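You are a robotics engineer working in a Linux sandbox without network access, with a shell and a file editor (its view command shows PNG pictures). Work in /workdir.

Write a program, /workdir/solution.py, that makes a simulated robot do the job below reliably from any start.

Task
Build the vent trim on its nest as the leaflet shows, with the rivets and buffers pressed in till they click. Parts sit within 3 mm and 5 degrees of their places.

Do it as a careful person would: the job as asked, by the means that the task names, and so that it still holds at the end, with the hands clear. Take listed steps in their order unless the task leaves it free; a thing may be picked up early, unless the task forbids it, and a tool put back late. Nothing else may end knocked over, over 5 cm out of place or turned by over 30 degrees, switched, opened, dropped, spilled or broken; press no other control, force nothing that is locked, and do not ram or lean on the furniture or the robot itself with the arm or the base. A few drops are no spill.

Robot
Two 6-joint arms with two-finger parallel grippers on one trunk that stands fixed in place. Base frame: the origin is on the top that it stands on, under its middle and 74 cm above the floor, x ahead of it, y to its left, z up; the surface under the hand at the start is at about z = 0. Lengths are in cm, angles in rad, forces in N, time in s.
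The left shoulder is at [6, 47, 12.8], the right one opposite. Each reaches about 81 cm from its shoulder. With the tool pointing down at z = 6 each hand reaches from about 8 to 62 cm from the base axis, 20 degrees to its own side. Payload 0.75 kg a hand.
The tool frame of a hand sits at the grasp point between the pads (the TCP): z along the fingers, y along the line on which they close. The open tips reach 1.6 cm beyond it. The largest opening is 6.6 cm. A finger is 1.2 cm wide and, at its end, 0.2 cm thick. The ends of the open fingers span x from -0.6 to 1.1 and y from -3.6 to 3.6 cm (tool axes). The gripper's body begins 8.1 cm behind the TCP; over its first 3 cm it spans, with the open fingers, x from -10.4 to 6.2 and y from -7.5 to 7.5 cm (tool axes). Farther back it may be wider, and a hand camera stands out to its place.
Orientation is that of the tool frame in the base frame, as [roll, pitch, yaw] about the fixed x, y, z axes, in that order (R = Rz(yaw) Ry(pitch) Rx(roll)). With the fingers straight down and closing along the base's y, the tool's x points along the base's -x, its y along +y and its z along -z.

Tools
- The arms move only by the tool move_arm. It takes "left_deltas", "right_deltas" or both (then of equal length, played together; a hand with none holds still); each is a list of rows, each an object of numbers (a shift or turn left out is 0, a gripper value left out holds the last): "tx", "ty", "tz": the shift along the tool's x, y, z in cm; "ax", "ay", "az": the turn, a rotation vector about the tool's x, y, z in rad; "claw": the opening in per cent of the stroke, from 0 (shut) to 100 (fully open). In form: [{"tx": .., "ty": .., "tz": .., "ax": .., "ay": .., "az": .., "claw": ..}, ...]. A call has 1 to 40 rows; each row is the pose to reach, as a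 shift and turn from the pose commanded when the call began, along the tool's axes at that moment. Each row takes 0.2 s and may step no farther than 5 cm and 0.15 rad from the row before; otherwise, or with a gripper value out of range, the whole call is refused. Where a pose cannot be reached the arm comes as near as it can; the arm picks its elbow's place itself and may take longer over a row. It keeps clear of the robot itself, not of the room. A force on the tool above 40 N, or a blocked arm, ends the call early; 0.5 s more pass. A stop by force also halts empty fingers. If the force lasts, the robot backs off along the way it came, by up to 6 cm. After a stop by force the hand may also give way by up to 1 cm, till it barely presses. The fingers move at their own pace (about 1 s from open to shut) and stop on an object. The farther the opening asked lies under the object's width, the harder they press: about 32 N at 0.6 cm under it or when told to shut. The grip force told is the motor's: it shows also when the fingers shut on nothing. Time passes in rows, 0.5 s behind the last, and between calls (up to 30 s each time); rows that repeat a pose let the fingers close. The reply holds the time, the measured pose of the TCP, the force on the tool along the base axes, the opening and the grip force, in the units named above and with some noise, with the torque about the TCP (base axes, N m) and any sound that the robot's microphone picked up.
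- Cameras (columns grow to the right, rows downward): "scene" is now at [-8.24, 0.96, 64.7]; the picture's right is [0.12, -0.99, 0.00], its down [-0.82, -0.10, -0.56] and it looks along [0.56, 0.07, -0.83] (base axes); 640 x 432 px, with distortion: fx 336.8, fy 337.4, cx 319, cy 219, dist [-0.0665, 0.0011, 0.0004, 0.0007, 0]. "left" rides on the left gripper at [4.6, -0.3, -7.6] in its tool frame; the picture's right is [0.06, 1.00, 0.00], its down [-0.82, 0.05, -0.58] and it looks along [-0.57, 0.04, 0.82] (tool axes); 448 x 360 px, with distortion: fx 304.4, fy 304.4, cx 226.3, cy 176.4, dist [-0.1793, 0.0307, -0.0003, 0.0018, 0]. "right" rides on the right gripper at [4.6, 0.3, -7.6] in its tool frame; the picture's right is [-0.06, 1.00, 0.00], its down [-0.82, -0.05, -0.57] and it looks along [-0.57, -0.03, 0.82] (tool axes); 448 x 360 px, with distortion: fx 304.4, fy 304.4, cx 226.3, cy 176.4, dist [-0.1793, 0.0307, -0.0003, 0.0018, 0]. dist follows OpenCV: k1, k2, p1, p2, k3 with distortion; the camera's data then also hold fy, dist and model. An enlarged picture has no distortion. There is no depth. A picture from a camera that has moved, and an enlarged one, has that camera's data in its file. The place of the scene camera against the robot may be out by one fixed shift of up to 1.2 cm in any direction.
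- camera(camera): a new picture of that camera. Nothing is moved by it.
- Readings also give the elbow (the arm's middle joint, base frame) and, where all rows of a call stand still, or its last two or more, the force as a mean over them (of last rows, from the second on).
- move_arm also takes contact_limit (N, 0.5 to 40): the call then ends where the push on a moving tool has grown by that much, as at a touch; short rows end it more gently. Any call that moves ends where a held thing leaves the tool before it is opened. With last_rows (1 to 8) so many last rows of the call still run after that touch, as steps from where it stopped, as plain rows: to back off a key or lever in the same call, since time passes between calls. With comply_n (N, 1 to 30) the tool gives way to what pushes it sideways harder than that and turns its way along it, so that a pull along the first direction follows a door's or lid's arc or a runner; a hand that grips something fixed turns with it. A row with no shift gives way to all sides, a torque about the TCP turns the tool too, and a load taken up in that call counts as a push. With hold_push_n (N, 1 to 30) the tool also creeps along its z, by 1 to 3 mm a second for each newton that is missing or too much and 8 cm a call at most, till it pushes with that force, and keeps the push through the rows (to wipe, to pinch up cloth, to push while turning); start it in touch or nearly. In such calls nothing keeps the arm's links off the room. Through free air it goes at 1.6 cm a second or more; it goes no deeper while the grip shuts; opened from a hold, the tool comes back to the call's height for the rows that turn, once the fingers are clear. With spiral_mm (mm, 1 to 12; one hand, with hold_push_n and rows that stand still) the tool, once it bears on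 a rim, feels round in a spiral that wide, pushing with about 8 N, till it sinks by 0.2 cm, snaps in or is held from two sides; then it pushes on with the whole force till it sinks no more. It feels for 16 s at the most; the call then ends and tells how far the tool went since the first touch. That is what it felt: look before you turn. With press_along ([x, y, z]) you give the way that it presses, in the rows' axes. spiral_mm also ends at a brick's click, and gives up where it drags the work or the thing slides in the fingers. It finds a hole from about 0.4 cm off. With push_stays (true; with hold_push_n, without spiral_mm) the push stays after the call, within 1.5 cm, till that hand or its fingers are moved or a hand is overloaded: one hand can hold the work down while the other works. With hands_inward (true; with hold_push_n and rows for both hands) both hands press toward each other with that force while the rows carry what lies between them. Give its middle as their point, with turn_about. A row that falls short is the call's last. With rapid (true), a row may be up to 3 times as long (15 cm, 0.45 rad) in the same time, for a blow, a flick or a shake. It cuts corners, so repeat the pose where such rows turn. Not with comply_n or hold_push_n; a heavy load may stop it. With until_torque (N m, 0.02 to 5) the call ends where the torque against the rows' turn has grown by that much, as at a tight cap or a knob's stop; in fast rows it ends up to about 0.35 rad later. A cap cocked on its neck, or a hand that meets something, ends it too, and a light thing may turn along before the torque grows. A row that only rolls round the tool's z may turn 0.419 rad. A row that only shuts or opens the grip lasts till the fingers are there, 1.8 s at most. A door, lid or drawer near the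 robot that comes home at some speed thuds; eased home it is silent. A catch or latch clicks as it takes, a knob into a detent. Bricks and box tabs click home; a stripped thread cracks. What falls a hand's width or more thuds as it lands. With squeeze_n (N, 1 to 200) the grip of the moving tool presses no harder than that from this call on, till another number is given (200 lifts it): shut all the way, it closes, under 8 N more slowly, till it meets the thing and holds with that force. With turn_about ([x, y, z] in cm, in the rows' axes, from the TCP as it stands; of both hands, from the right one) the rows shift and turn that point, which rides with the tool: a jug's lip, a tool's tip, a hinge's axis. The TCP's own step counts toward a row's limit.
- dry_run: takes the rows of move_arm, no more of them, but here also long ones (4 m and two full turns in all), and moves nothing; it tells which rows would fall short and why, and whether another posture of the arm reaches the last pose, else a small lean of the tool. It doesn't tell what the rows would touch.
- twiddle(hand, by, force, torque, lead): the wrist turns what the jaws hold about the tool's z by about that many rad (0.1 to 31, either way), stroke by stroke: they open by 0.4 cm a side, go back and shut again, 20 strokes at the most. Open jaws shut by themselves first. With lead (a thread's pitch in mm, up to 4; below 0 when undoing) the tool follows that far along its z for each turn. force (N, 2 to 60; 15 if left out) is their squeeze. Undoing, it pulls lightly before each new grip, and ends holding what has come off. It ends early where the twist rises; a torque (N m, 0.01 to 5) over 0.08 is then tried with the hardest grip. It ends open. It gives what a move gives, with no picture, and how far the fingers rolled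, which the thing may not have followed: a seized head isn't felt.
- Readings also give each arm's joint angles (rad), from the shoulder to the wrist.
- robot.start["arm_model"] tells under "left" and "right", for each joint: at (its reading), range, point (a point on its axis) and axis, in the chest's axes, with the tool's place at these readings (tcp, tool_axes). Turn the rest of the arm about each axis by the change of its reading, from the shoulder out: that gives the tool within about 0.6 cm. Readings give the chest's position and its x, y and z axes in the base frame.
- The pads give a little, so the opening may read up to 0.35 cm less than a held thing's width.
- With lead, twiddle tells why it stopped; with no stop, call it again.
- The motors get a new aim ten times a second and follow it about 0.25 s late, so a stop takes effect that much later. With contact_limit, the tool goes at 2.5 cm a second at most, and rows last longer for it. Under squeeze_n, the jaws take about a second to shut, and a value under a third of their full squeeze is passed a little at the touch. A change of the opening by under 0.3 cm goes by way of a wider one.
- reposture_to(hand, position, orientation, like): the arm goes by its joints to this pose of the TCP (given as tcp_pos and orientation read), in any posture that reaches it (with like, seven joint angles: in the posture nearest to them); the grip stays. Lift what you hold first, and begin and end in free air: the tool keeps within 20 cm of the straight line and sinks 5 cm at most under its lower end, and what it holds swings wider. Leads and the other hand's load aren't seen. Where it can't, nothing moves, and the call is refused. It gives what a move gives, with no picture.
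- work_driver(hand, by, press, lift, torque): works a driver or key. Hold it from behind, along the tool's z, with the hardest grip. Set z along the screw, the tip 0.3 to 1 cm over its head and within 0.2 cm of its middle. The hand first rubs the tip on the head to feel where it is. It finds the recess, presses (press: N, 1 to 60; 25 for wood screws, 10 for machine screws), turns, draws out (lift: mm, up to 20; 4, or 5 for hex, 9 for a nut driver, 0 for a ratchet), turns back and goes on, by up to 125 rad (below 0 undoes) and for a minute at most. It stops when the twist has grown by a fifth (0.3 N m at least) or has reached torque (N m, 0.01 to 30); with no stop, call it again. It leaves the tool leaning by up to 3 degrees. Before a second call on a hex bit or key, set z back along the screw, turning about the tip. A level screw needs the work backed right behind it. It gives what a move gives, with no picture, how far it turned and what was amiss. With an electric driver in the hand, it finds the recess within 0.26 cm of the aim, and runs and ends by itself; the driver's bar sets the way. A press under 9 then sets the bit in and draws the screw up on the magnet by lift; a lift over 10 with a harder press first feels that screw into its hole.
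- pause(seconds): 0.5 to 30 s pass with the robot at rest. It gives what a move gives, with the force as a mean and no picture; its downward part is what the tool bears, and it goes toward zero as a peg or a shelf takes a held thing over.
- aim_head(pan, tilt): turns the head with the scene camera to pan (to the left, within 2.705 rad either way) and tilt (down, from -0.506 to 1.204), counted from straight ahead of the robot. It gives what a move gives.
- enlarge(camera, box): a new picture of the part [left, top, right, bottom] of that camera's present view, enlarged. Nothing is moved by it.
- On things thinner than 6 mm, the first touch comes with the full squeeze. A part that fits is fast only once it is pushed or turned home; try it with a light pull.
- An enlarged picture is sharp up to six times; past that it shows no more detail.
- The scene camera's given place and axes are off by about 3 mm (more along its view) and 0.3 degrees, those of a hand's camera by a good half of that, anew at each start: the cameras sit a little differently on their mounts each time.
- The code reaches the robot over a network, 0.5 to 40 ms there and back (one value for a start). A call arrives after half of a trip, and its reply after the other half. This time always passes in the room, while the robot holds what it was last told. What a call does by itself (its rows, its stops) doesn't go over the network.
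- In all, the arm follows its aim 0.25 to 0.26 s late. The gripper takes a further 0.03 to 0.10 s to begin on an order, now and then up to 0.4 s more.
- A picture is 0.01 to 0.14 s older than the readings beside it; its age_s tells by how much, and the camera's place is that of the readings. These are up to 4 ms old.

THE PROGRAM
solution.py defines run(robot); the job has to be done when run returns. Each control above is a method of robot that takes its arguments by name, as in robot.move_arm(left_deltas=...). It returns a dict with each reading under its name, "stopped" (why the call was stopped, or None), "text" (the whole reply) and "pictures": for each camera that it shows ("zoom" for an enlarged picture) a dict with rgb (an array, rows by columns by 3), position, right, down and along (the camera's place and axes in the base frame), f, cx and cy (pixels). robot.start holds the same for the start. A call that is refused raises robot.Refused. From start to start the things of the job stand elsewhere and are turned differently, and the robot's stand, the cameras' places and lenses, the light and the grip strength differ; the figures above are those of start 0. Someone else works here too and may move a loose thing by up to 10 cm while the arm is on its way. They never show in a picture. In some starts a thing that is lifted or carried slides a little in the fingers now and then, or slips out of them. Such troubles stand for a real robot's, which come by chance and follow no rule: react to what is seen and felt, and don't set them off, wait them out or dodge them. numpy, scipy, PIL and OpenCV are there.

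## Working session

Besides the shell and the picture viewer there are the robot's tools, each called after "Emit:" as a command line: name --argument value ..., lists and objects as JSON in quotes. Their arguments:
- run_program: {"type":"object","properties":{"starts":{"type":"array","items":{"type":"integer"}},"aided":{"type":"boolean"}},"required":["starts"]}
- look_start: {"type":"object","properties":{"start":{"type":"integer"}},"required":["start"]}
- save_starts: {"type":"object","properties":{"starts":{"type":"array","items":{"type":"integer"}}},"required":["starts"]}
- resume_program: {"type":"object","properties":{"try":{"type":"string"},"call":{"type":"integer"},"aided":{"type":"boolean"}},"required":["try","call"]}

Start 0 reads:
clock: 0.0
left_tcp_pos: [34.08, 8.97, 21.66]
left_orientation: [3.124, -0.012, 3.135]
left_contact_force: [0.8, -0.3, -0.4]
left_ft_torque: [0.03, 0.05, -0.01]
left_width: 6.61
left_grip_force: 0.0
left_joint angles: [0.935, 0.431, 0.0, 1.004, 0.0, 1.728, 0.929]
left_elbow: [16.7, 32.5, 37.58]
right_tcp_pos: [32.69, -26.04, 29.21]
right_orientation: [-3.129, -0.014, -3.136]
right_contact_force: [0.3, -1.4, 0.4]
right_ft_torque: [0.0, 0.0, 0.0]
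right_width: 6.61
right_grip_force: 0.0
right_joint angles: [0.665, -0.033, 0.0, 1.396, 0.0, 1.798, 0.66]
right_elbow: [9.88, -43.91, 43.0]
chest position: [-0.0, -0.01, 12.81]
chest axes: [[1.0, -0.0002, 0.0], [0.0002, 1.0, 0.0], [0.0, 0.0, 1.0]]
head pan, tilt: [0.122, 0.97]
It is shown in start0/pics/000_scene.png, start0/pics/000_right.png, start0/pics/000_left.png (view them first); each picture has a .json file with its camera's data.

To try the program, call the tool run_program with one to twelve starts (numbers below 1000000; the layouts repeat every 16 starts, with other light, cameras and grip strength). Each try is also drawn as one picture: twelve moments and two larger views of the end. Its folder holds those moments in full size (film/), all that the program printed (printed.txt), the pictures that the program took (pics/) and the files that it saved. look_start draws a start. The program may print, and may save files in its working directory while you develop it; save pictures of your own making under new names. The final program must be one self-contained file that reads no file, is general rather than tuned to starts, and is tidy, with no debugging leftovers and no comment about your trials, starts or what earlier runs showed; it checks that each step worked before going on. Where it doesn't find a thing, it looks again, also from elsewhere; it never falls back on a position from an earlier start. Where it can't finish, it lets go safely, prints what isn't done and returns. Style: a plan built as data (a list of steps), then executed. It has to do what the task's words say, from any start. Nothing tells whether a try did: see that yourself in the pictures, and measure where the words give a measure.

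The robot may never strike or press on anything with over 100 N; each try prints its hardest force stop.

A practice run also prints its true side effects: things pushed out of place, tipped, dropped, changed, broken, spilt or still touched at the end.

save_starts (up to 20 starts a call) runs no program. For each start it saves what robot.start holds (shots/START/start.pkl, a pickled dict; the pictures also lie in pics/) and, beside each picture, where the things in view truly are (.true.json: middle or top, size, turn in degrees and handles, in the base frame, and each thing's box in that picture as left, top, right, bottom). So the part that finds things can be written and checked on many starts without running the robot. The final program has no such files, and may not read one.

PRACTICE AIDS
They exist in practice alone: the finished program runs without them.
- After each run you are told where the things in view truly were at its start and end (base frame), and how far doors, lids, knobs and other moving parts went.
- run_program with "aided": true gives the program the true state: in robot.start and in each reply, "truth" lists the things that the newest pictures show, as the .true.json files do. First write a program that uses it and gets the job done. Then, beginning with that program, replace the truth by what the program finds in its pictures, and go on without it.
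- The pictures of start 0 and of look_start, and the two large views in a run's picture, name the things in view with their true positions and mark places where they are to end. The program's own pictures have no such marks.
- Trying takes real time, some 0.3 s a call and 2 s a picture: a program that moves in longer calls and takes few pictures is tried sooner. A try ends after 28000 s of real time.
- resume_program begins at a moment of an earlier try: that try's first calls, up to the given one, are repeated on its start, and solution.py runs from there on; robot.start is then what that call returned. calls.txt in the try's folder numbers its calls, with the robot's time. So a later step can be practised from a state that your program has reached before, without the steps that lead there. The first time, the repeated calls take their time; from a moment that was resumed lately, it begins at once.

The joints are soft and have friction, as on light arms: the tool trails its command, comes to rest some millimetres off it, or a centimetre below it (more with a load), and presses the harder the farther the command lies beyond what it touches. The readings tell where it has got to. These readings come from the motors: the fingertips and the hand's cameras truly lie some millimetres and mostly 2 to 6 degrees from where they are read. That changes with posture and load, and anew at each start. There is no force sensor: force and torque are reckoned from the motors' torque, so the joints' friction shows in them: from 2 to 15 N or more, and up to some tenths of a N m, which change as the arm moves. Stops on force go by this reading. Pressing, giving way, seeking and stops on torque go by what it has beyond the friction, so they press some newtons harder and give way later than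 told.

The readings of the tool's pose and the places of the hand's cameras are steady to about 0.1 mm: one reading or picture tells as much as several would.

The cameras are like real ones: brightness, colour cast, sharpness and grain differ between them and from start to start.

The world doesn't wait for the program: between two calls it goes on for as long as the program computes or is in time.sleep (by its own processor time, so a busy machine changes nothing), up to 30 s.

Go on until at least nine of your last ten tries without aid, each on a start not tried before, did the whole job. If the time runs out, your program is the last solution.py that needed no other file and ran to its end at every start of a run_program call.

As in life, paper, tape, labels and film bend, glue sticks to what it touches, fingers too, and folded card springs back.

```bash
cd /workdir; ls -laR . | head -50; cat start0/pics/*.json; nproc; free -g; python3 -c "import cv2, scipy, numpy; print(cv2.__version__, scipy.__version__, numpy.__version__)"
```

```text
.:
total 16
drwxr-xr-x  4 agent agent 4096 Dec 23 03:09 .
drwxr-xr-x 22 root  root  4096 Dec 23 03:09 ..
drwxr-xr-x  2 agent agent 4096 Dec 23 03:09 pics
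drwxr-xr-x  3 agent agent 4096 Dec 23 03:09 start0

./pics:
total 8
drwxr-xr-x 2 agent agent 4096 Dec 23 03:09 .
drwxr-xr-x 4 agent agent 4096 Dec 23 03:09 ..

./start0:
total 12
drwxr-xr-x 3 agent agent 4096 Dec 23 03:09 .
drwxr-xr-x 4 agent agent 4096 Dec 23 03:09 ..
drwxr-xr-x 2 agent agent 4096 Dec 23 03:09 pics

./start0/pics:
total 868
drwxr-xr-x 2 agent agent   4096 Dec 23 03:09 .
drwxr-xr-x 3 agent agent   4096 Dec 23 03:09 ..
-rw-r--r-- 1 agent agent    272 Jan  1  1970 000_left.json
-rw-r--r-- 1 agent agent 199266 Jan  1  1970 000_left.png
-rw-r--r-- 1 agent agent    276 Jan  1  1970 000_right.json
-rw-r--r-- 1 agent agent 241726 Jan  1  1970 000_right.png
-rw-r--r-- 1 agent agent    270 Jan  1  1970 000_scene.json
-rw-r--r-- 1 agent agent 418462 Jan  1  1970 000_scene.png
{"position": [29.42, 8.71, 29.38], "right": [-0.054, 0.9983, 0.0195], "down": [0.8246, 0.0336, 0.5648], "along": [0.5632, 0.0465, -0.8251], "f": 304.4, "cx": 226.3, "cy": 176.4, "fy": 304.4, "dist": [-0.1793, 0.0307, -0.0003, 0.0018, 0], "model": "radial", "age_s": 0.042}{"position": [28.21, -25.67, 36.83], "right": [0.0542, 0.9984, -0.012], "down": [0.8257, -0.0381, 0.5628], "along": [0.5615, -0.0403, -0.8265], "f": 304.4, "cx": 226.3, "cy": 176.4, "fy": 304.4, "dist": [-0.1793, 0.0307, -0.0003, 0.0018, 0], "model": "radial", "age_s": 0.049}{"position": [-8.24, 0.96, 64.7], "right": [0.1223, -0.9925, 0.0], "down": [-0.8193, -0.101, -0.5644], "along": [0.5602, 0.0691, -0.8255], "f": 336.8, "cx": 319.0, "cy": 219.0, "fy": 337.4, "dist": [-0.0665, 0.0011, 0.0004, 0.0007, 0], "model": "radial", "age_s": 0.036}2
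               total        used        free      shared  buff/cache   available
Mem:               3           0           3           0           0           3
Swap:              0           0           0
4.12.0 1.16.1 2.3.5
```

View /workdir/start0/pics/000_scene.png

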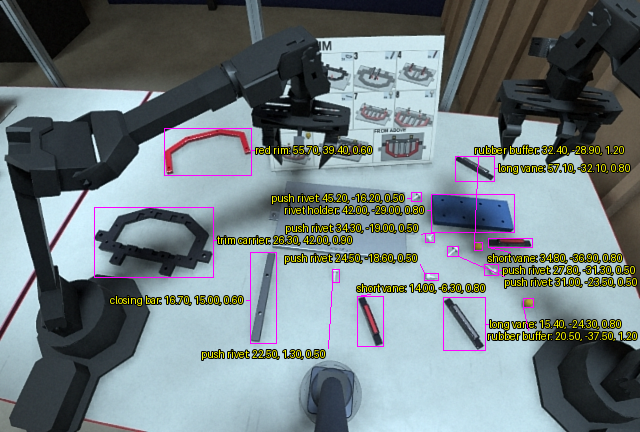

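View /workdir/start0/pics/000_right.png

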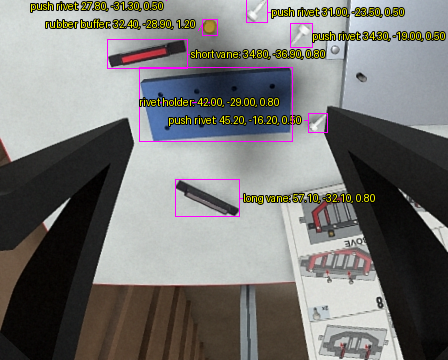

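View /workdir/start0/pics/000_left.png

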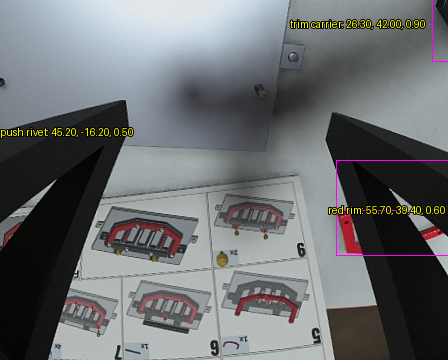

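Emit:
save_starts --starts '[0,1,2,3,4,5,6,7,8,9,10,11,12,13,14,15]'

```text
shots/0: start.pkl, pics/000_scene.true.json, pics/000_right.true.json, pics/000_left.true.json
shots/1: start.pkl, pics/000_scene.true.json, pics/000_right.true.json, pics/000_left.true.json
shots/2: start.pkl, pics/000_scene.true.json, pics/000_right.true.json, pics/000_left.true.json
shots/3: start.pkl, pics/000_scene.true.json, pics/000_right.true.json, pics/000_left.true.json
shots/4: start.pkl, pics/000_scene.true.json, pics/000_right.true.json, pics/000_left.true.json
shots/5: start.pkl, pics/000_scene.true.json, pics/000_right.true.json, pics/000_left.true.json
shots/6: start.pkl, pics/000_scene.true.json, pics/000_right.true.json, pics/000_left.true.json
shots/7: start.pkl, pics/000_scene.true.json, pics/000_right.true.json, pics/000_left.true.json
shots/8: start.pkl, pics/000_scene.true.json, pics/000_right.true.json, pics/000_left.true.json
shots/9: start.pkl, pics/000_scene.true.json, pics/000_right.true.json, pics/000_left.true.json
shots/10: start.pkl, pics/000_scene.true.json, pics/000_right.true.json, pics/000_left.true.json
shots/11: start.pkl, pics/000_scene.true.json, pics/000_right.true.json, pics/000_left.true.json
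shots/12: start.pkl, pics/000_scene.true.json, pics/000_right.true.json, pics/000_left.true.json
shots/13: start.pkl, pics/000_scene.true.json, pics/000_right.true.json, pics/000_left.true.json
shots/14: start.pkl, pics/000_scene.true.json, pics/000_right.true.json, pics/000_left.true.json
shots/15: start.pkl, pics/000_scene.true.json, pics/000_right.true.json, pics/000_left.true.json
```

Emit:
look_start --start 1

```text
clock: 0.0
left_tcp_pos: [28.75, 0.0, 21.5]
left_orientation: [3.119, -0.012, 3.133]
left_contact_force: [0.7, -0.7, -0.4]
left_ft_torque: [-0.02, 0.04, -0.01]
left_width: 6.6
left_grip_force: 0.1
left_joint angles: [1.121, 0.74, 0.0, 0.473, 0.002, 1.955, 1.112]
left_elbow: [16.7, 24.81, 30.9]
right_tcp_pos: [37.01, -38.92, 25.89]
right_orientation: [-3.137, -0.017, -3.14]
right_contact_force: [0.0, 0.6, 0.2]
right_ft_torque: [0.04, 0.01, -0.03]
right_width: 6.6
right_grip_force: 0.1
right_joint angles: [0.255, -0.112, 0.0, 1.597, 0.0, 1.677, 0.251]
right_elbow: [8.5, -46.39, 43.31]
chest position: [-0.01, 0.01, 12.8]
chest axes: [[1.0, -0.0002, 0.0], [0.0002, 1.0, 0.0], [0.0, 0.0, 1.0]]
head pan, tilt: [0.206, 1.002]
pictures: runs/002_start1/pics/000_scene.png, runs/002_start1/pics/000_right.png, runs/002_start1/pics/000_left.png
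```

```bash
cd /workdir; cat shots/0/pics/000_scene.true.json; echo; python3 -c "
import pickle
d=pickle.load(open('shots/0/start.pkl','rb'))
for k,v in d.items():
    if k=='pictures':
        for c,p in v.items(): print(c,{a:(b if a!='rgb' else b.shape) for a,b in p.items()})
    else: print(k,repr(v))
"
```

```text
{"time_s": 0.0, "things": [{"name": "trim carrier", "centre": [26.3, 42.0, 0.9], "size": [28.0, 15.2, 1.8], "yaw": 85.0, "tilt": 0, "foot_top_z": [0.0, 1.8], "box": [94, 207, 213, 277]}, {"name": "red rim", "centre": [55.7, 39.4, 0.6], "size": [22.2, 11.8, 1.1], "yaw": 116.0, "tilt": 0, "foot_top_z": [0.0, 1.1], "box": [164, 128, 251, 175]}, {"name": "closing bar", "centre": [16.7, 15.0, 0.6], "size": [18.4, 1.6, 1.1], "yaw": -178.0, "tilt": 0, "foot_top_z": [0.0, 1.1], "box": [250, 252, 276, 343]}, {"name": "short vane", "centre": [34.8, -36.9, 0.8], "size": [1.4, 9.6, 1.5], "yaw": 5.0, "tilt": 0, "foot_top_z": [0.0, 1.5], "box": [488, 238, 532, 247]}, {"name": "long vane", "centre": [57.1, -32.1, 0.8], "size": [1.4, 10.6, 1.5], "yaw": 144.0, "tilt": 0, "foot_top_z": [0.0, 1.5], "box": [455, 156, 494, 181]}, {"name": "long vane", "centre": [15.4, -24.3, 0.8], "size": [1.4, 10.6, 1.5], "yaw": 123.0, "tilt": 0, "foot_top_z": [0.0, 1.5], "box": [443, 297, 485, 350]}, {"name": "short vane", "centre": [14.0, -6.3, 0.8], "size": [1.4, 9.6, 1.5], "yaw": 114.0, "tilt": 0, "foot_top_z": [0.0, 1.5], "box": [357, 296, 383, 346]}, {"name": "push rivet", "centre": [24.5, -18.6, 0.5], "size": [1.4, 1.4, 2.8], "yaw": 179.0, "tilt": 77, "foot_top_z": [-0.6, 1.6], "box": [424, 273, 438, 280]}, {"name": "push rivet", "centre": [34.3, -19.0, 0.5], "size": [1.4, 1.4, 2.8], "yaw": -125.0, "tilt": 77, "foot_top_z": [-0.6, 1.6], "box": [425, 233, 434, 242]}, {"name": "push rivet",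 "centre": [27.8, -31.3, 0.5], "size": [1.4, 1.4, 2.8], "yaw": -48.0, "tilt": 77, "foot_top_z": [-0.6, 1.6], "box": [484, 264, 498, 275]}, {"name": "push rivet", "centre": [31.0, -23.5, 0.5], "size": [1.4, 1.4, 2.8], "yaw": 47.0, "tilt": 77, "foot_top_z": [-0.6, 1.6], "box": [447, 246, 458, 256]}, {"name": "push rivet", "centre": [45.2, -16.2, 0.5], "size": [1.4, 1.4, 2.8], "yaw": 43.0, "tilt": 77, "foot_top_z": [-0.6, 1.6], "box": [411, 192, 421, 201]}, {"name": "push rivet", "centre": [22.5, 1.3, 0.5], "size": [1.4, 1.4, 2.8], "yaw": 91.0, "tilt": 77, "foot_top_z": [-0.6, 1.6], "box": [332, 269, 339, 282]}, {"name": "rubber buffer", "centre": [20.5, -37.5, 1.2], "size": [1.5, 1.5, 2.3], "yaw": 62.0, "tilt": 0, "foot_top_z": [0.0, 2.3], "box": [523, 298, 533, 307]}, {"name": "rubber buffer", "centre": [32.4, -28.9, 1.2], "size": [1.5, 1.5, 2.3], "yaw": -20.0, "tilt": 0, "foot_top_z": [0.0, 2.3], "box": [474, 242, 482, 250]}, {"name": "rivet holder", "centre": [42.0, -29.0, 0.8], "size": [18.0, 8.0, 1.6], "yaw": -90.0, "tilt": 0, "foot_top_z": [0.0, 1.6], "box": [431, 194, 514, 232]}]}
stopped None
text 'clock: 0.0\nleft_tcp_pos: [34.08, 8.97, 21.66]\nleft_orientation: [3.124, -0.012, 3.135]\nleft_contact_force: [0.8, -0.3, -0.4]\nleft_ft_torque: [0.03, 0.05, -0.01]\nleft_width: 6.61\nleft_grip_force: 0.0\nleft_joint angles: [0.935, 0.431, 0.0, 1.004, 0.0, 1.728, 0.929]\nleft_elbow: [16.7, 32.5, 37.58]\nright_tcp_pos: [32.69, -26.04, 29.21]\nright_orientation: [-3.129, -0.014, -3.136]\nright_contact_force: [0.3, -1.4, 0.4]\nright_ft_torque: [0.0, 0.0, 0.0]\nright_width: 6.61\nright_grip_force: 0.0\nright_joint angles: [0.665, -0.033, 0.0, 1.396, 0.0, 1.798, 0.66]\nright_elbow: [9.88, -43.91, 43.0]\nchest position: [-0.0, -0.01, 12.81]\nchest axes: [[1.0, -0.0002, 0.0], [0.0002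, 1.0, 0.0], [0.0, 0.0, 1.0]]\nhead pan, tilt: [0.122, 0.97]'
clock 0.0
left_tcp_pos [34.08, 8.97, 21.66]
left_orientation [3.124, -0.012, 3.135]
left_contact_force [0.8, -0.3, -0.4]
left_ft_torque [0.03, 0.05, -0.01]
left_width 6.61
left_grip_force 0.0
left_joint angles [0.935, 0.431, 0.0, 1.004, 0.0, 1.728, 0.929]
left_elbow [16.7, 32.5, 37.58]
right_tcp_pos [32.69, -26.04, 29.21]
right_orientation [-3.129, -0.014, -3.136]
right_contact_force [0.3, -1.4, 0.4]
right_ft_torque [0.0, 0.0, 0.0]
right_width 6.61
right_grip_force 0.0
right_joint angles [0.665, -0.033, 0.0, 1.396, 0.0, 1.798, 0.66]
right_elbow [9.88, -43.91, 43.0]
chest position [-0.0, -0.01, 12.81]
chest axes [[1.0, -0.0002, 0.0], [0.0002, 1.0, 0.0], [0.0, 0.0, 1.0]]
head pan, tilt [0.122, 0.97]
scene {'position': array([-8.24,  0.96, 64.7 ]), 'right': array([ 0.1223, -0.9925,  0.    ]), 'down': array([-0.8193, -0.101 , -0.5644]), 'along': array([ 0.5602,  0.0691, -0.8255]), 'f': 336.8, 'cx': 319.0, 'cy': 219.0, 'fy': 337.4, 'dist': array([-0.0665,  0.0011,  0.0004,  0.0007,  0.    ]), 'model': 'radial', 'age_s': 0.036, 'rgb': (432, 640, 3)}
right {'position': array([ 28.21, -25.67,  36.83]), 'right': array([ 0.0542,  0.9984, -0.012 ]), 'down': array([ 0.8257, -0.0381,  0.5628]), 'along': array([ 0.5615, -0.0403, -0.8265]), 'f': 304.4, 'cx': 226.3, 'cy': 176.4, 'fy': 304.4, 'dist': array([-0.1793,  0.0307, -0.0003,  0.0018,  0.    ]), 'model': 'radial', 'age_s': 0.049, 'rgb': (360, 448, 3)}
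left {'position': array([29.42,  8.71, 29.38]), 'right': array([-0.054 ,  0.9983,  0.0195]), 'down': array([0.8246, 0.0336, 0.5648]), 'along': array([ 0.5632,  0.0465, -0.8251]), 'f': 304.4, 'cx': 226.3, 'cy': 176.4, 'fy': 304.4, 'dist': array([-0.1793,  0.0307, -0.0003,  0.0018,  0.    ]), 'model': 'radial', 'age_s': 0.042, 'rgb': (360, 448, 3)}
arm_model {'left': {'at': [0.93515, 0.43197, 0.0, 1.00304, -0.00035, 1.72875, 0.92799], 'range': [[-3.05433, 3.05433], [-1.81514, 1.22173], [0.0, 0.0], [0.03491, 3.10669], [-3.05433, 3.05433], [-1.8326, 2.19911], [-3.05433, 3.05433]], 'point': [[6.0, 47.0, -4.8], [6.0, 47.0, 0.0], [6.0, 47.0, 0.0], [16.67, 32.54, 24.76], [28.43, 16.6, 27.46], [34.31, 8.63, 28.82], [34.18, 8.81, 18.35]], 'axis': [[0.0, 0.0, -1.0], [0.8047, 0.5937, 0.0], [0.0, 0.0, 0.0], [0.8047, 0.5937, 0.0], [-0.5883, 0.7973, -0.1354], [0.8046, 0.5938, 0.0003], [0.0129, -0.0179, 0.9998]], 'slides': [False, False, False, False, False, False, False], 'tcp': [34.07, 8.98, 8.85], 'tool_axes': [[-0.9999, 0.0062, 0.0122], [0.0064, 0.9998, 0.0179], [-0.0121, 0.0179, -0.9998]]}, 'right': {'at': [0.66567, -0.03334, 0.0, 1.39557, -0.00017, 1.79839, 0.65973], 'range': [[-3.05433, 3.05433], [-1.81514, 1.22173], [0.0, 0.0], [0.03491, 3.10669], [-3.05433, 3.05433], [-1.8326, 2.19911], [-3.05433, 3.05433]], 'point': [[6.0, -47.0, -4.8], [6.0, -47.0, 0.0], [6.0, -47.0, 0.0], [9.89, -43.94, 30.19], [25.28, -31.86, 34.33], [32.98, -25.82, 36.4], [32.82, -25.94, 25.93]], 'axis': [[0.0, 0.0, 1.0], [-0.6176, 0.7865, 0.0], [0.0, 0.0, 0.0], [-0.6176, 0.7865, 0.0], [0.7694, 0.6042, 0.2072], [-0.6176, 0.7865, -0.0001], [-0.0148, -0.0118, -0.9998]], 'slides': [False, False, False, False, False, False, False], 'tcp': [32.69, -26.05, 16.43], 'tool_axes': [[-0.9999, -0.005, 0.0141], [-0.0052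, 0.9999, -0.0118], [-0.014, -0.0118, -0.9998]]}}
```

View /workdir/runs/002_start1/pics/000_scene.png

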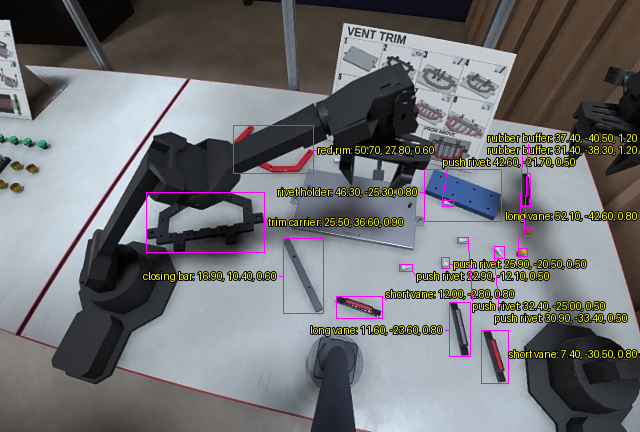

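```bash
cd /workdir; python3 - <<'E'
import json
for s in range(16):
    d=json.load(open(f'shots/{s}/pics/000_scene.true.json'))
    print('--',s, len(d['things']))
    for t in d['things']:
        print('  ',t['name'],t['centre'],t['size'],t['yaw'],t['tilt'],{k:v for k,v in t.items() if k not in('name','centre','size','yaw','tilt','box','foot_top_z')})
E
```

```text
-- 0 16
   trim carrier [26.3, 42.0, 0.9] [28.0, 15.2, 1.8] 85.0 0 {}
   red rim [55.7, 39.4, 0.6] [22.2, 11.8, 1.1] 116.0 0 {}
   closing bar [16.7, 15.0, 0.6] [18.4, 1.6, 1.1] -178.0 0 {}
   short vane [34.8, -36.9, 0.8] [1.4, 9.6, 1.5] 5.0 0 {}
   long vane [57.1, -32.1, 0.8] [1.4, 10.6, 1.5] 144.0 0 {}
   long vane [15.4, -24.3, 0.8] [1.4, 10.6, 1.5] 123.0 0 {}
   short vane [14.0, -6.3, 0.8] [1.4, 9.6, 1.5] 114.0 0 {}
   push rivet [24.5, -18.6, 0.5] [1.4, 1.4, 2.8] 179.0 77 {}
   push rivet [34.3, -19.0, 0.5] [1.4, 1.4, 2.8] -125.0 77 {}
   push rivet [27.8, -31.3, 0.5] [1.4, 1.4, 2.8] -48.0 77 {}
   push rivet [31.0, -23.5, 0.5] [1.4, 1.4, 2.8] 47.0 77 {}
   push rivet [45.2, -16.2, 0.5] [1.4, 1.4, 2.8] 43.0 77 {}
   push rivet [22.5, 1.3, 0.5] [1.4, 1.4, 2.8] 91.0 77 {}
   rubber buffer [20.5, -37.5, 1.2] [1.5, 1.5, 2.3] 62.0 0 {}
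   rubber buffer [32.4, -28.9, 1.2] [1.5, 1.5, 2.3] -20.0 0 {}
   rivet holder [42.0, -29.0, 0.8] [18.0, 8.0, 1.6] -90.0 0 {}
-- 1 16
   trim carrier [25.5, 36.6, 0.9] [28.0, 15.2, 1.8] 112.0 0 {}
   red rim [50.7, 27.8, 0.6] [22.2, 11.8, 1.1] -108.0 0 {}
   closing bar [16.9, 10.4, 0.6] [18.4, 1.6, 1.1] 37.0 0 {}
   short vane [12.0, -2.8, 0.8] [1.4, 9.6, 1.5] 172.0 0 {}
   long vane [52.1, -42.6, 0.8] [1.4, 10.6, 1.5] -96.0 0 {}
   long vane [11.6, -23.6, 0.8] [1.4, 10.6, 1.5] 102.0 0 {}
   short vane [7.4, -30.5, 0.8] [1.4, 9.6, 1.5] 105.0 0 {}
   push rivet [25.9, -20.5, 0.5] [1.4, 1.4, 2.8] -84.0 77 {}
   push rivet [22.9, -12.1, 0.5] [1.4, 1.4, 2.8] -162.0 77 {}
   push rivet [32.4, -25.0, 0.5] [1.4, 1.4, 2.8] -166.0 77 {}
   push rivet [42.6, -21.7, 0.5] [1.4, 1.4, 2.8] 175.0 77 {}
   push rivet [51.2, 8.1, 0.5] [1.4, 1.4, 2.8] -154.0 77 {}
   push rivet [30.9, -33.4, 0.5] [1.4, 1.4, 2.8] 134.0 77 {}
   rubber buffer [31.4, -38.3, 1.2] [1.5, 1.5, 2.3] -82.0 0 {}
   rubber buffer [37.4, -40.5, 1.2] [1.5, 1.5, 2.3] -30.0 0 {}
   rivet holder [46.3, -25.3, 0.8] [18.0, 8.0, 1.6] -106.0 0 {}
-- 2 16
   trim carrier [16.4, 26.0, 0.9] [28.0, 15.2, 1.8] 28.0 0 {}
   red rim [41.4, 49.6, 0.6] [22.2, 11.8, 1.1] -99.0 0 {}
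   closing bar [11.1, 0.2, 0.6] [18.4, 1.6, 1.1] -92.0 0 {}
   short vane [21.4, -14.1, 0.8] [1.4, 9.6, 1.5] -108.0 0 {}
   long vane [25.9, -31.7, 0.8] [1.4, 10.6, 1.5] 89.0 0 {}
   long vane [50.3, -35.5, 0.8] [1.4, 10.6, 1.5] 30.0 0 {}
   short vane [22.4, -40.5, 0.8] [1.4, 9.6, 1.5] 121.0 0 {}
   push rivet [23.5, -24.3, 0.5] [1.4, 1.4, 2.8] 169.0 77 {}
   push rivet [45.6, -17.9, 0.5] [1.4, 1.4, 2.8] -168.0 77 {}
   push rivet [13.0, -25.8, 0.5] [1.4, 1.4, 2.8] -34.0 77 {}
   push rivet [47.0, -27.5, 0.5] [1.4, 1.4, 2.8] -108.0 77 {}
   push rivet [46.9, -2.3, 0.5] [1.4, 1.4, 2.8] 6.0 77 {}
   push rivet [36.5, -37.2, 0.5] [1.4, 1.4, 2.8] -71.0 77 {}
   rubber buffer [42.9, -5.2, 1.2] [1.5, 1.5, 2.3] -137.0 0 {}
   rubber buffer [38.8, -13.6, 0.7] [1.5, 1.5, 2.3] 179.0 90 {}
   rivet holder [37.0, -24.0, 0.8] [18.0, 8.0, 1.6] -90.0 0 {}
-- 3 16
   trim carrier [26.7, 42.3, 0.9] [28.0, 15.2, 1.8] -75.0 0 {}
   red rim [52.5, 33.8, 0.6] [22.2, 11.8, 1.1] -115.0 0 {}
   closing bar [21.1, 7.8, 0.6] [18.4, 1.6, 1.1] -94.0 0 {}
   short vane [29.3, -23.8, 0.8] [1.4, 9.6, 1.5] -156.0 0 {}
   long vane [27.8, -37.4, 0.8] [1.4, 10.6, 1.5] 44.0 0 {}
   long vane [51.1, 1.5, 0.8] [1.4, 10.6, 1.5] -12.0 0 {}
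   short vane [39.1, -48.1, 0.8] [1.4, 9.6, 1.5] -117.0 0 {}
   push rivet [9.7, -23.2, 0.5] [1.4, 1.4, 2.8] 156.0 77 {}
   push rivet [56.9, -31.8, 0.5] [1.4, 1.4, 2.8] -112.0 77 {}
   push rivet [27.2, -16.5, 0.5] [1.4, 1.4, 2.8] -113.0 77 {}
   push rivet [9.9, -18.0, 0.5] [1.4, 1.4, 2.8] 136.0 77 {}
   push rivet [38.1, -21.6, 0.5] [1.4, 1.4, 2.8] -37.0 77 {}
   push rivet [20.3, -10.8, 0.5] [1.4, 1.4, 2.8] 30.0 77 {}
   rubber buffer [11.7, -11.9, 1.2] [1.5, 1.5, 2.3] -167.0 0 {}
   rubber buffer [17.7, -17.5, 1.2] [1.5, 1.5, 2.3] -158.0 0 {}
   rivet holder [41.7, -28.2, 0.8] [18.0, 8.0, 1.6] -103.0 0 {}
-- 4 16
   trim carrier [17.0, 28.2, 0.9] [28.0, 15.2, 1.8] 161.0 0 {}
   red rim [43.5, 44.7, 0.6] [22.2, 11.8, 1.1] 108.0 0 {}
   closing bar [18.0, -9.1, 0.6] [18.4, 1.6, 1.1] -76.0 0 {}
   short vane [26.6, -32.5, 0.8] [1.4, 9.6, 1.5] -96.0 0 {}
   long vane [13.2, -29.5, 0.8] [1.4, 10.6, 1.5] 77.0 0 {}
   long vane [32.7, -49.0, 0.8] [1.4, 10.6, 1.5] 68.0 0 {}
   short vane [61.0, -30.7, 0.8] [1.4, 9.6, 1.5] -164.0 0 {}
   push rivet [29.7, -21.0, 0.5] [1.4, 1.4, 2.8] -81.0 77 {}
   push rivet [18.0, -36.4, 0.5] [1.4, 1.4, 2.8] -65.0 77 {}
   push rivet [17.1, -21.2, 0.5] [1.4, 1.4, 2.8] 11.0 77 {}
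   push rivet [34.6, -26.1, 0.5] [1.4, 1.4, 2.8] 168.0 77 {}
   push rivet [48.6, -10.1, 0.5] [1.4, 1.4, 2.8] -2.0 77 {}
   push rivet [49.6, 8.2, 0.5] [1.4, 1.4, 2.8] 70.0 77 {}
   rubber buffer [49.9, -15.2, 1.2] [1.5, 1.5, 2.3] -33.0 0 {}
   rubber buffer [53.7, -20.2, 1.2] [1.5, 1.5, 2.3] -13.0 0 {}
   rivet holder [42.0, -29.0, 0.8] [18.0, 8.0, 1.6] -90.0 0 {}
-- 5 16
   trim carrier [25.7, 35.9, 0.9] [28.0, 15.2, 1.8] -85.0 0 {}
   red rim [48.5, 38.2, 0.6] [22.2, 11.8, 1.1] -173.0 0 {}
   closing bar [12.8, -3.7, 0.6] [18.4, 1.6, 1.1] -63.0 0 {}
   short vane [13.4, 8.9, 0.8] [1.4, 9.6, 1.5] -112.0 0 {}
   long vane [60.1, -25.5, 0.8] [1.4, 10.6, 1.5] -140.0 0 {}
   long vane [27.7, -21.8, 0.8] [1.4, 10.6, 1.5] -83.0 0 {}
   short vane [31.1, -43.9, 0.8] [1.4, 9.6, 1.5] -112.0 0 {}
   push rivet [32.8, -29.5, 0.5] [1.4, 1.4, 2.8] -73.0 77 {}
   push rivet [23.6, -11.3, 0.5] [1.4, 1.4, 2.8] -136.0 77 {}
   push rivet [15.8, -21.7, 0.5] [1.4, 1.4, 2.8] 103.0 77 {}
   push rivet [18.9, -15.8, 0.5] [1.4, 1.4, 2.8] -42.0 77 {}
   push rivet [48.9, -39.0, 0.5] [1.4, 1.4, 2.8] 28.0 77 {}
   push rivet [48.6, -9.1, 0.5] [1.4, 1.4, 2.8] -33.0 77 {}
   rubber buffer [50.7, 1.0, 0.8] [1.5, 1.5, 2.3] -132.0 96 {}
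   rubber buffer [29.2, -33.4, 1.2] [1.5, 1.5, 2.3] 46.0 0 {}
   rivet holder [42.0, -29.0, 0.8] [18.0, 8.0, 1.6] -90.0 0 {}
-- 6 16
   trim carrier [25.0, 41.3, 0.9] [28.0, 15.2, 1.8] -99.0 0 {}
   red rim [51.4, 41.8, 0.6] [22.2, 11.8, 1.1] 12.0 0 {}
   closing bar [20.3, 15.0, 0.6] [18.4, 1.6, 1.1] -87.0 0 {}
   short vane [5.9, -10.3, 0.8] [1.4, 9.6, 1.5] -105.0 0 {}
   long vane [25.7, -39.8, 0.8] [1.4, 10.6, 1.5] 116.0 0 {}
   long vane [8.5, -28.8, 0.8] [1.4, 10.6, 1.5] 41.0 0 {}
   short vane [60.4, -32.9, 0.8] [1.4, 9.6, 1.5] -9.0 0 {}
   push rivet [48.4, -2.5, 0.5] [1.4, 1.4, 2.8] -138.0 77 {}
   push rivet [27.0, -17.4, 0.5] [1.4, 1.4, 2.8] 84.0 77 {}
   push rivet [53.8, -33.3, 0.5] [1.4, 1.4, 2.8] -85.0 77 {}
   push rivet [21.2, -27.0, 0.5] [1.4, 1.4, 2.8] -128.0 77 {}
   push rivet [49.9, -40.9, 0.5] [1.4, 1.4, 2.8] 128.0 77 {}
   push rivet [49.4, -18.7, 0.5] [1.4, 1.4, 2.8] -148.0 77 {}
   rubber buffer [22.3, -3.6, 1.2] [1.5, 1.5, 2.3] 141.0 0 {}
   rubber buffer [22.2, -20.1, 1.2] [1.5, 1.5, 2.3] 110.0 0 {}
   rivet holder [42.0, -29.0, 0.8] [18.0, 8.0, 1.6] -90.0 0 {}
-- 7 16
   trim carrier [11.9, 24.7, 0.9] [28.0, 15.2, 1.8] 76.0 0 {}
   red rim [50.9, 51.3, 0.6] [22.2, 11.8, 1.1] -97.0 0 {}
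   closing bar [49.9, 9.7, 0.6] [18.4, 1.6, 1.1] 74.0 0 {}
   short vane [9.5, -6.1, 0.8] [1.4, 9.6, 1.5] 173.0 0 {}
   long vane [28.2, -32.1, 0.8] [1.4, 10.6, 1.5] 118.0 0 {}
   long vane [28.4, -20.0, 0.8] [1.4, 10.6, 1.5] -39.0 0 {}
   short vane [12.1, 4.3, 0.8] [1.4, 9.6, 1.5] -84.0 0 {}
   push rivet [36.6, -36.0, 0.5] [1.4, 1.4, 2.8] -13.0 77 {}
   push rivet [11.5, -27.0, 0.5] [1.4, 1.4, 2.8] 76.0 77 {}
   push rivet [67.2, -21.8, 0.5] [1.4, 1.4, 2.8] -109.0 77 {}
   push rivet [46.0, -38.3, 0.5] [1.4, 1.4, 2.8] -87.0 77 {}
   push rivet [52.6, -12.8, 0.5] [1.4, 1.4, 2.8] -168.0 77 {}
   push rivet [14.0, -12.8, 0.5] [1.4, 1.4, 2.8] -156.0 77 {}
   rubber buffer [53.5, -1.7, 1.2] [1.5, 1.5, 2.3] -176.0 0 {}
   rubber buffer [53.8, -33.0, 1.2] [1.5, 1.5, 2.3] -49.0 0 {}
   rivet holder [42.0, -19.0, 0.8] [18.0, 8.0, 1.6] -90.0 0 {}
-- 8 16
   trim carrier [15.9, 30.0, 0.9] [28.0, 15.2, 1.8] -166.0 0 {}
   red rim [41.6, 19.4, 0.6] [22.2, 11.8, 1.1] -100.0 0 {}
   closing bar [23.7, -14.0, 0.6] [18.4, 1.6, 1.1] -101.0 0 {}
   short vane [46.0, -25.3, 0.8] [1.4, 9.6, 1.5] 80.0 0 {}
   long vane [23.3, -53.0, 0.8] [1.4, 10.6, 1.5] 75.0 0 {}
   long vane [8.7, -21.9, 0.8] [1.4, 10.6, 1.5] -87.0 0 {}
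   short vane [15.0, -5.1, 0.8] [1.4, 9.6, 1.5] -143.0 0 {}
   push rivet [53.6, -41.4, 0.5] [1.4, 1.4, 2.8] -19.0 77 {}
   push rivet [35.4, -28.7, 0.5] [1.4, 1.4, 2.8] 21.0 77 {}
   push rivet [25.0, -32.3, 0.5] [1.4, 1.4, 2.8] -116.0 77 {}
   push rivet [33.1, -47.5, 0.5] [1.4, 1.4, 2.8] -39.0 77 {}
   push rivet [49.6, -17.0, 0.5] [1.4, 1.4, 2.8] 127.0 77 {}
   push rivet [23.2, -39.3, 0.5] [1.4, 1.4, 2.8] -5.0 77 {}
   rubber buffer [44.1, -57.7, 1.2] [1.5, 1.5, 2.3] -84.0 0 {}
   rubber buffer [39.3, -53.7, 0.7] [1.5, 1.5, 2.3] 173.0 90 {}
   rivet holder [43.6, -39.6, 0.8] [18.0, 8.0, 1.6] -92.0 0 {}
-- 9 16
   trim carrier [22.5, 30.0, 0.9] [28.0, 15.2, 1.8] -95.0 0 {}
   red rim [45.1, 34.0, 0.6] [22.2, 11.8, 1.1] 86.0 0 {}
   closing bar [9.3, -12.4, 0.6] [18.4, 1.6, 1.1] 166.0 0 {}
   short vane [55.2, -34.4, 0.8] [1.4, 9.6, 1.5] 47.0 0 {}
   long vane [40.1, -50.9, 0.8] [1.4, 10.6, 1.5] 96.0 0 {}
   long vane [13.4, -28.6, 0.8] [1.4, 10.6, 1.5] -100.0 0 {}
   short vane [26.7, -29.5, 0.8] [1.4, 9.6, 1.5] -56.0 0 {}
   push rivet [32.0, -39.8, 0.5] [1.4, 1.4, 2.8] -143.0 77 {}
   push rivet [24.1, -36.2, 0.5] [1.4, 1.4, 2.8] 31.0 77 {}
   push rivet [35.3, -33.7, 0.5] [1.4, 1.4, 2.8] 114.0 77 {}
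   push rivet [30.1, -22.7, 0.5] [1.4, 1.4, 2.8] 155.0 77 {}
   push rivet [25.1, -5.6, 0.5] [1.4, 1.4, 2.8] 48.0 77 {}
   push rivet [47.4, -15.2, 0.5] [1.4, 1.4, 2.8] 66.0 77 {}
   rubber buffer [18.2, -38.5, 1.2] [1.5, 1.5, 2.3] 132.0 0 {}
   rubber buffer [22.9, -15.1, 1.2] [1.5, 1.5, 2.3] 101.0 0 {}
   rivet holder [42.0, -34.0, 0.8] [18.0, 8.0, 1.6] -90.0 0 {}
-- 10 16
   trim carrier [18.7, 31.1, 0.9] [28.0, 15.2, 1.8] -5.0 0 {}
   red rim [45.1, 36.1, 0.6] [22.2, 11.8, 1.1] -81.0 0 {}
   closing bar [13.8, 6.3, 0.6] [18.4, 1.6, 1.1] -45.0 0 {}
   short vane [33.6, -37.2, 0.8] [1.4, 9.6, 1.5] 175.0 0 {}
   long vane [50.5, -45.4, 0.8] [1.4, 10.6, 1.5] 124.0 0 {}
   long vane [30.9, -24.3, 0.8] [1.4, 10.6, 1.5] -115.0 0 {}
   short vane [26.1, -44.6, 0.8] [1.4, 9.6, 1.5] 63.0 0 {}
   push rivet [60.0, -23.8, 0.5] [1.4, 1.4, 2.8] -107.0 77 {}
   push rivet [28.8, -33.1, 0.5] [1.4, 1.4, 2.8] -127.0 77 {}
   push rivet [43.8, -16.0, 0.5] [1.4, 1.4, 2.8] 115.0 77 {}
   push rivet [50.3, -6.3, 0.5] [1.4, 1.4, 2.8] -144.0 77 {}
   push rivet [18.8, -15.0, 0.5] [1.4, 1.4, 2.8] -37.0 77 {}
   push rivet [29.7, -18.4, 0.5] [1.4, 1.4, 2.8] 114.0 77 {}
   rubber buffer [51.6, 0.7, 0.7] [1.5, 1.5, 2.3] -93.0 90 {}
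   rubber buffer [60.6, -27.5, 1.2] [1.5, 1.5, 2.3] 142.0 0 {}
   rivet holder [42.0, -29.0, 0.8] [18.0, 8.0, 1.6] -90.0 0 {}
-- 11 16
   trim carrier [25.1, 37.0, 0.9] [28.0, 15.2, 1.8] 115.0 0 {}
   red rim [47.3, 39.5, 0.6] [22.2, 11.8, 1.1] 96.0 0 {}
   closing bar [19.0, 10.1, 0.6] [18.4, 1.6, 1.1] -111.0 0 {}
   short vane [33.5, -23.1, 0.8] [1.4, 9.6, 1.5] 180.0 0 {}
   long vane [27.1, -39.6, 0.8] [1.4, 10.6, 1.5] 141.0 0 {}
   long vane [26.2, -23.0, 0.8] [1.4, 10.6, 1.5] -47.0 0 {}
   short vane [17.5, -7.3, 0.8] [1.4, 9.6, 1.5] -24.0 0 {}
   push rivet [13.7, -17.1, 0.5] [1.4, 1.4, 2.8] -50.0 77 {}
   push rivet [8.7, -30.2, 0.5] [1.4, 1.4, 2.8] 97.0 77 {}
   push rivet [49.2, -16.5, 0.5] [1.4, 1.4, 2.8] 49.0 77 {}
   push rivet [44.0, -19.0, 0.5] [1.4, 1.4, 2.8] -84.0 77 {}
   push rivet [23.4, -9.1, 0.5] [1.4, 1.4, 2.8] -2.0 77 {}
   push rivet [50.2, -22.1, 0.5] [1.4, 1.4, 2.8] 10.0 77 {}
   rubber buffer [32.6, -30.6, 1.2] [1.5, 1.5, 2.3] -7.0 0 {}
   rubber buffer [39.7, -41.3, 1.2] [1.5, 1.5, 2.3] -77.0 0 {}
   rivet holder [42.0, -29.0, 0.8] [18.0, 8.0, 1.6] -90.0 0 {}
-- 12 16
   trim carrier [24.7, 38.8, 0.9] [28.0, 15.2, 1.8] 70.0 0 {}
   red rim [46.0, 38.4, 0.6] [22.2, 11.8, 1.1] -86.0 0 {}
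   closing bar [15.0, -16.8, 0.6] [18.4, 1.6, 1.1] -102.0 0 {}
   short vane [7.0, -31.5, 0.8] [1.4, 9.6, 1.5] -7.0 0 {}
   long vane [36.8, -45.2, 0.8] [1.4, 10.6, 1.5] 34.0 0 {}
   long vane [22.9, -17.8, 0.8] [1.4, 10.6, 1.5] 5.0 0 {}
   short vane [28.4, -18.7, 0.8] [1.4, 9.6, 1.5] 23.0 0 {}
   push rivet [23.2, -4.9, 0.5] [1.4, 1.4, 2.8] 58.0 77 {}
   push rivet [60.0, -26.2, 0.5] [1.4, 1.4, 2.8] 111.0 77 {}
   push rivet [46.6, -7.3, 1.1] [1.4, 1.4, 2.8] 139.0 42 {}
   push rivet [60.0, -31.4, 0.5] [1.4, 1.4, 2.8] -145.0 77 {}
   push rivet [49.7, 13.3, 0.5] [1.4, 1.4, 2.8] -114.0 77 {}
   push rivet [48.5, -17.2, 0.5] [1.4, 1.4, 2.8] -100.0 77 {}
   rubber buffer [67.2, -33.1, 1.2] [1.5, 1.5, 2.3] 137.0 0 {}
   rubber buffer [34.1, -32.9, 1.2] [1.5, 1.5, 2.3] 158.0 0 {}
   rivet holder [42.0, -29.0, 0.8] [18.0, 8.0, 1.6] -90.0 0 {}
-- 13 16
   trim carrier [12.8, 20.5, 0.9] [28.0, 15.2, 1.8] 21.0 0 {}
   red rim [58.5, 21.5, 0.6] [22.2, 11.8, 1.1] -15.0 0 {}
   closing bar [16.0, -3.7, 0.6] [18.4, 1.6, 1.1] -172.0 0 {}
   short vane [15.5, -14.6, 0.8] [1.4, 9.6, 1.5] 95.0 0 {}
   long vane [32.1, -39.8, 0.8] [1.4, 10.6, 1.5] -34.0 0 {}
   long vane [31.3, -51.9, 0.8] [1.4, 10.6, 1.5] 77.0 0 {}
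   short vane [51.4, -53.3, 0.8] [1.4, 9.6, 1.5] 19.0 0 {}
   push rivet [23.2, -20.8, 0.5] [1.4, 1.4, 2.8] 21.0 77 {}
   push rivet [13.7, -22.7, 0.5] [1.4, 1.4, 2.8] 100.0 77 {}
   push rivet [20.4, -32.8, 0.5] [1.4, 1.4, 2.8] -152.0 77 {}
   push rivet [33.9, -58.2, 0.5] [1.4, 1.4, 2.8] -135.0 77 {}
   push rivet [46.8, -5.6, 0.5] [1.4, 1.4, 2.8] 20.0 77 {}
   push rivet [24.5, -29.2, 0.5] [1.4, 1.4, 2.8] 94.0 77 {}
   rubber buffer [29.8, -30.4, 1.2] [1.5, 1.5, 2.3] -8.0 0 {}
   rubber buffer [25.5, -43.6, 1.2] [1.5, 1.5, 2.3] 65.0 0 {}
   rivet holder [42.0, -39.0, 0.8] [18.0, 8.0, 1.6] -90.0 0 {}
-- 14 16
   trim carrier [5.0, 24.8, 0.9] [28.0, 15.2, 1.8] 160.0 0 {}
   red rim [57.9, 29.7, 0.6] [22.2, 11.8, 1.1] -85.0 0 {}
   closing bar [13.9, -1.6, 0.6] [18.4, 1.6, 1.1] -89.0 0 {}
   short vane [48.5, -12.2, 0.8] [1.4, 9.6, 1.5] 0.0 0 {}
   long vane [47.1, -37.0, 0.8] [1.4, 10.6, 1.5] -167.0 0 {}
   long vane [4.2, -16.4, 0.8] [1.4, 10.6, 1.5] -110.0 0 {}
   short vane [23.8, -46.9, 0.8] [1.4, 9.6, 1.5] 35.0 0 {}
   push rivet [14.8, -21.0, 0.5] [1.4, 1.4, 2.8] 157.0 77 {}
   push rivet [40.6, -52.7, 0.5] [1.4, 1.4, 2.8] -96.0 77 {}
   push rivet [15.3, -38.6, 0.5] [1.4, 1.4, 2.8] 78.0 77 {}
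   push rivet [21.3, -33.2, 0.5] [1.4, 1.4, 2.8] -168.0 77 {}
   push rivet [32.7, -21.7, 1.4] [1.4, 1.4, 2.8] 34.0 180 {}
   push rivet [44.4, -4.9, 0.5] [1.4, 1.4, 2.8] 144.0 77 {}
   rubber buffer [59.4, -42.6, 1.2] [1.5, 1.5, 2.3] 112.0 0 {}
   rubber buffer [34.6, -47.5, 1.2] [1.5, 1.5, 2.3] 97.0 0 {}
   rivet holder [37.0, -34.0, 0.8] [18.0, 8.0, 1.6] -90.0 0 {}
-- 15 16
   trim carrier [17.0, 19.6, 0.9] [28.0, 15.2, 1.8] 76.0 0 {}
   red rim [41.2, 23.5, 0.6] [22.2, 11.8, 1.1] -99.0 0 {}
   closing bar [15.5, -9.8, 0.6] [18.4, 1.6, 1.1] -23.0 0 {}
   short vane [51.1, -13.8, 0.8] [1.4, 9.6, 1.5] -175.0 0 {}
   long vane [60.4, -42.4, 0.8] [1.4, 10.6, 1.5] 82.0 0 {}
   long vane [46.9, -59.4, 0.8] [1.4, 10.6, 1.5] -70.0 0 {}
   short vane [26.2, -28.1, 0.8] [1.4, 9.6, 1.5] 63.0 0 {}
   push rivet [27.1, -2.1, 1.1] [1.4, 1.4, 2.8] -54.0 42 {}
   push rivet [36.9, -52.9, 0.5] [1.4, 1.4, 2.8] 39.0 77 {}
   push rivet [31.1, -42.3, 0.5] [1.4, 1.4, 2.8] 133.0 77 {}
   push rivet [9.5, -23.3, 0.5] [1.4, 1.4, 2.8] 65.0 77 {}
   push rivet [33.8, -28.6, 0.5] [1.4, 1.4, 2.8] 76.0 77 {}
   push rivet [19.3, -56.7, 0.5] [1.4, 1.4, 2.8] 126.0 77 {}
   rubber buffer [11.9, -31.1, 1.2] [1.5, 1.5, 2.3] -83.0 0 {}
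   rubber buffer [52.0, -48.6, 1.2] [1.5, 1.5, 2.3] -166.0 0 {}
   rivet holder [42.0, -39.0, 0.8] [18.0, 8.0, 1.6] -90.0 0 {}
```

```bash
cd /workdir; python3 - <<'E'
import pickle, numpy as np
from PIL import Image
ims=[]
for s in range(16):
    d=pickle.load(open(f'shots/{s}/start.pkl','rb'))
    ims.append(d['pictures']['scene']['rgb'])
    print(s,d['left_tcp_pos'],d['right_tcp_pos'],d['head pan, tilt'],d['pictures']['scene']['position'],d['pictures']['scene']['f'],d['pictures']['left']['f'],d['pictures']['left']['dist'],d['chest position'])
for k in range(2):
    a=np.vstack([np.hstack(ims[k*8+i*2:k*8+i*2+2]) for i in range(4)])
    Image.fromarray(a).save(f'/tmp/all{k}.png')
E
```

```text
0 [34.08, 8.97, 21.66] [32.69, -26.04, 29.21] [0.122, 0.97] [-8.24  0.96 64.7 ] 336.8 304.4 [-0.1793  0.0307 -0.0003  0.0018  0.    ] [-0.0, -0.01, 12.81]
1 [28.75, 0.0, 21.5] [37.01, -38.92, 25.89] [0.206, 1.002] [-8.56  1.55 64.45] 316.3 304.4 [-0.1793  0.0307 -0.0003  0.0018  0.    ] [-0.01, 0.01, 12.8]
2 [39.68, 46.92, 29.38] [36.24, -39.27, 30.04] [0.073, 0.976] [-8.23  0.58 64.66] 305.6 304.4 [-0.1793  0.0307 -0.0003  0.0018  0.    ] [-0.0, -0.0, 12.79]
3 [34.76, 5.55, 21.62] [35.88, -32.63, 27.24] [0.07, 1.098] [-9.15  0.49 63.76] 294.7 304.4 [-0.1793  0.0307 -0.0003  0.0018  0.    ] [0.01, -0.01, 12.79]
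4 [28.62, 3.46, 26.04] [33.21, -25.35, 25.1] [0.01, 1.068] [-8.9   0.08 63.97] 335.9 304.4 [-0.1793  0.0307 -0.0003  0.0018  0.    ] [0.02, 0.0, 12.79]
5 [28.05, 6.94, 26.64] [38.31, -28.0, 24.81] [0.08, 1.08] [-9.02  0.56 63.88] 337.0 304.4 [-0.1793  0.0307 -0.0003  0.0018  0.    ] [-0.01, 0.0, 12.81]
6 [33.96, 9.53, 23.96] [33.91, -24.33, 21.88] [0.054, 1.117] [-9.3   0.37 63.63] 300.2 304.4 [-0.1793  0.0307 -0.0003  0.0018  0.    ] [0.02, -0.0, 12.8]
7 [37.11, 19.07, 21.76] [31.9, -14.99, 26.28] [0.278, 1.045] [-9.01  1.99 64.12] 303.9 304.4 [-0.1793  0.0307 -0.0003  0.0018  0.    ] [-0.0, -0.01, 12.8]
8 [28.77, -0.72, 21.87] [29.78, -33.88, 31.88] [-0.093, 1.019] [-8.56 -0.7  64.33] 319.3 304.4 [-0.1793  0.0307 -0.0003  0.0018  0.    ] [-0.01, -0.0, 12.8]
9 [28.74, -0.54, 21.5] [38.58, -34.05, 21.92] [0.016, 1.011] [-8.46  0.13 64.39] 327.1 304.4 [-0.1793  0.0307 -0.0003  0.0018  0.    ] [-0.01, -0.01, 12.8]
10 [28.74, -0.13, 21.61] [35.32, -40.78, 27.52] [-0.005, 0.991] [-8.330e+00 -4.000e-02  6.453e+01] 363.1 304.4 [-0.1793  0.0307 -0.0003  0.0018  0.    ] [0.01, -0.01, 12.8]
11 [34.55, 7.0, 21.64] [39.88, -30.09, 21.78] [0.168, 1.094] [-9.2   1.14 63.78] 305.7 304.4 [-0.1793  0.0307 -0.0003  0.0018  0.    ] [-0.01, 0.0, 12.81]
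12 [34.91, 4.46, 21.55] [29.84, -18.92, 26.23] [0.106, 1.082] [-9.04  0.74 63.87] 328.3 304.4 [-0.1793  0.0307 -0.0003  0.0018  0.    ] [0.0, -0.01, 12.81]
13 [39.64, 46.86, 28.76] [28.52, -39.79, 29.5] [-0.227, 1.129] [-9.55 -1.49 63.55] 330.3 304.4 [-0.1793  0.0307 -0.0003  0.0018  0.    ] [0.01, -0.02, 12.79]
14 [39.42, 46.88, 20.17] [32.16, -38.25, 32.0] [0.023, 1.07] [-8.91  0.16 63.96] 298.2 304.4 [-0.1793  0.0307 -0.0003  0.0018  0.    ] [-0.0, -0.0, 12.82]
15 [39.47, 46.94, 20.23] [36.71, -46.9, 31.38] [-0.209, 1.148] [-9.68 -1.35 63.42] 357.3 304.4 [-0.1793  0.0307 -0.0003  0.0018  0.    ] [-0.0, -0.01, 12.79]
```

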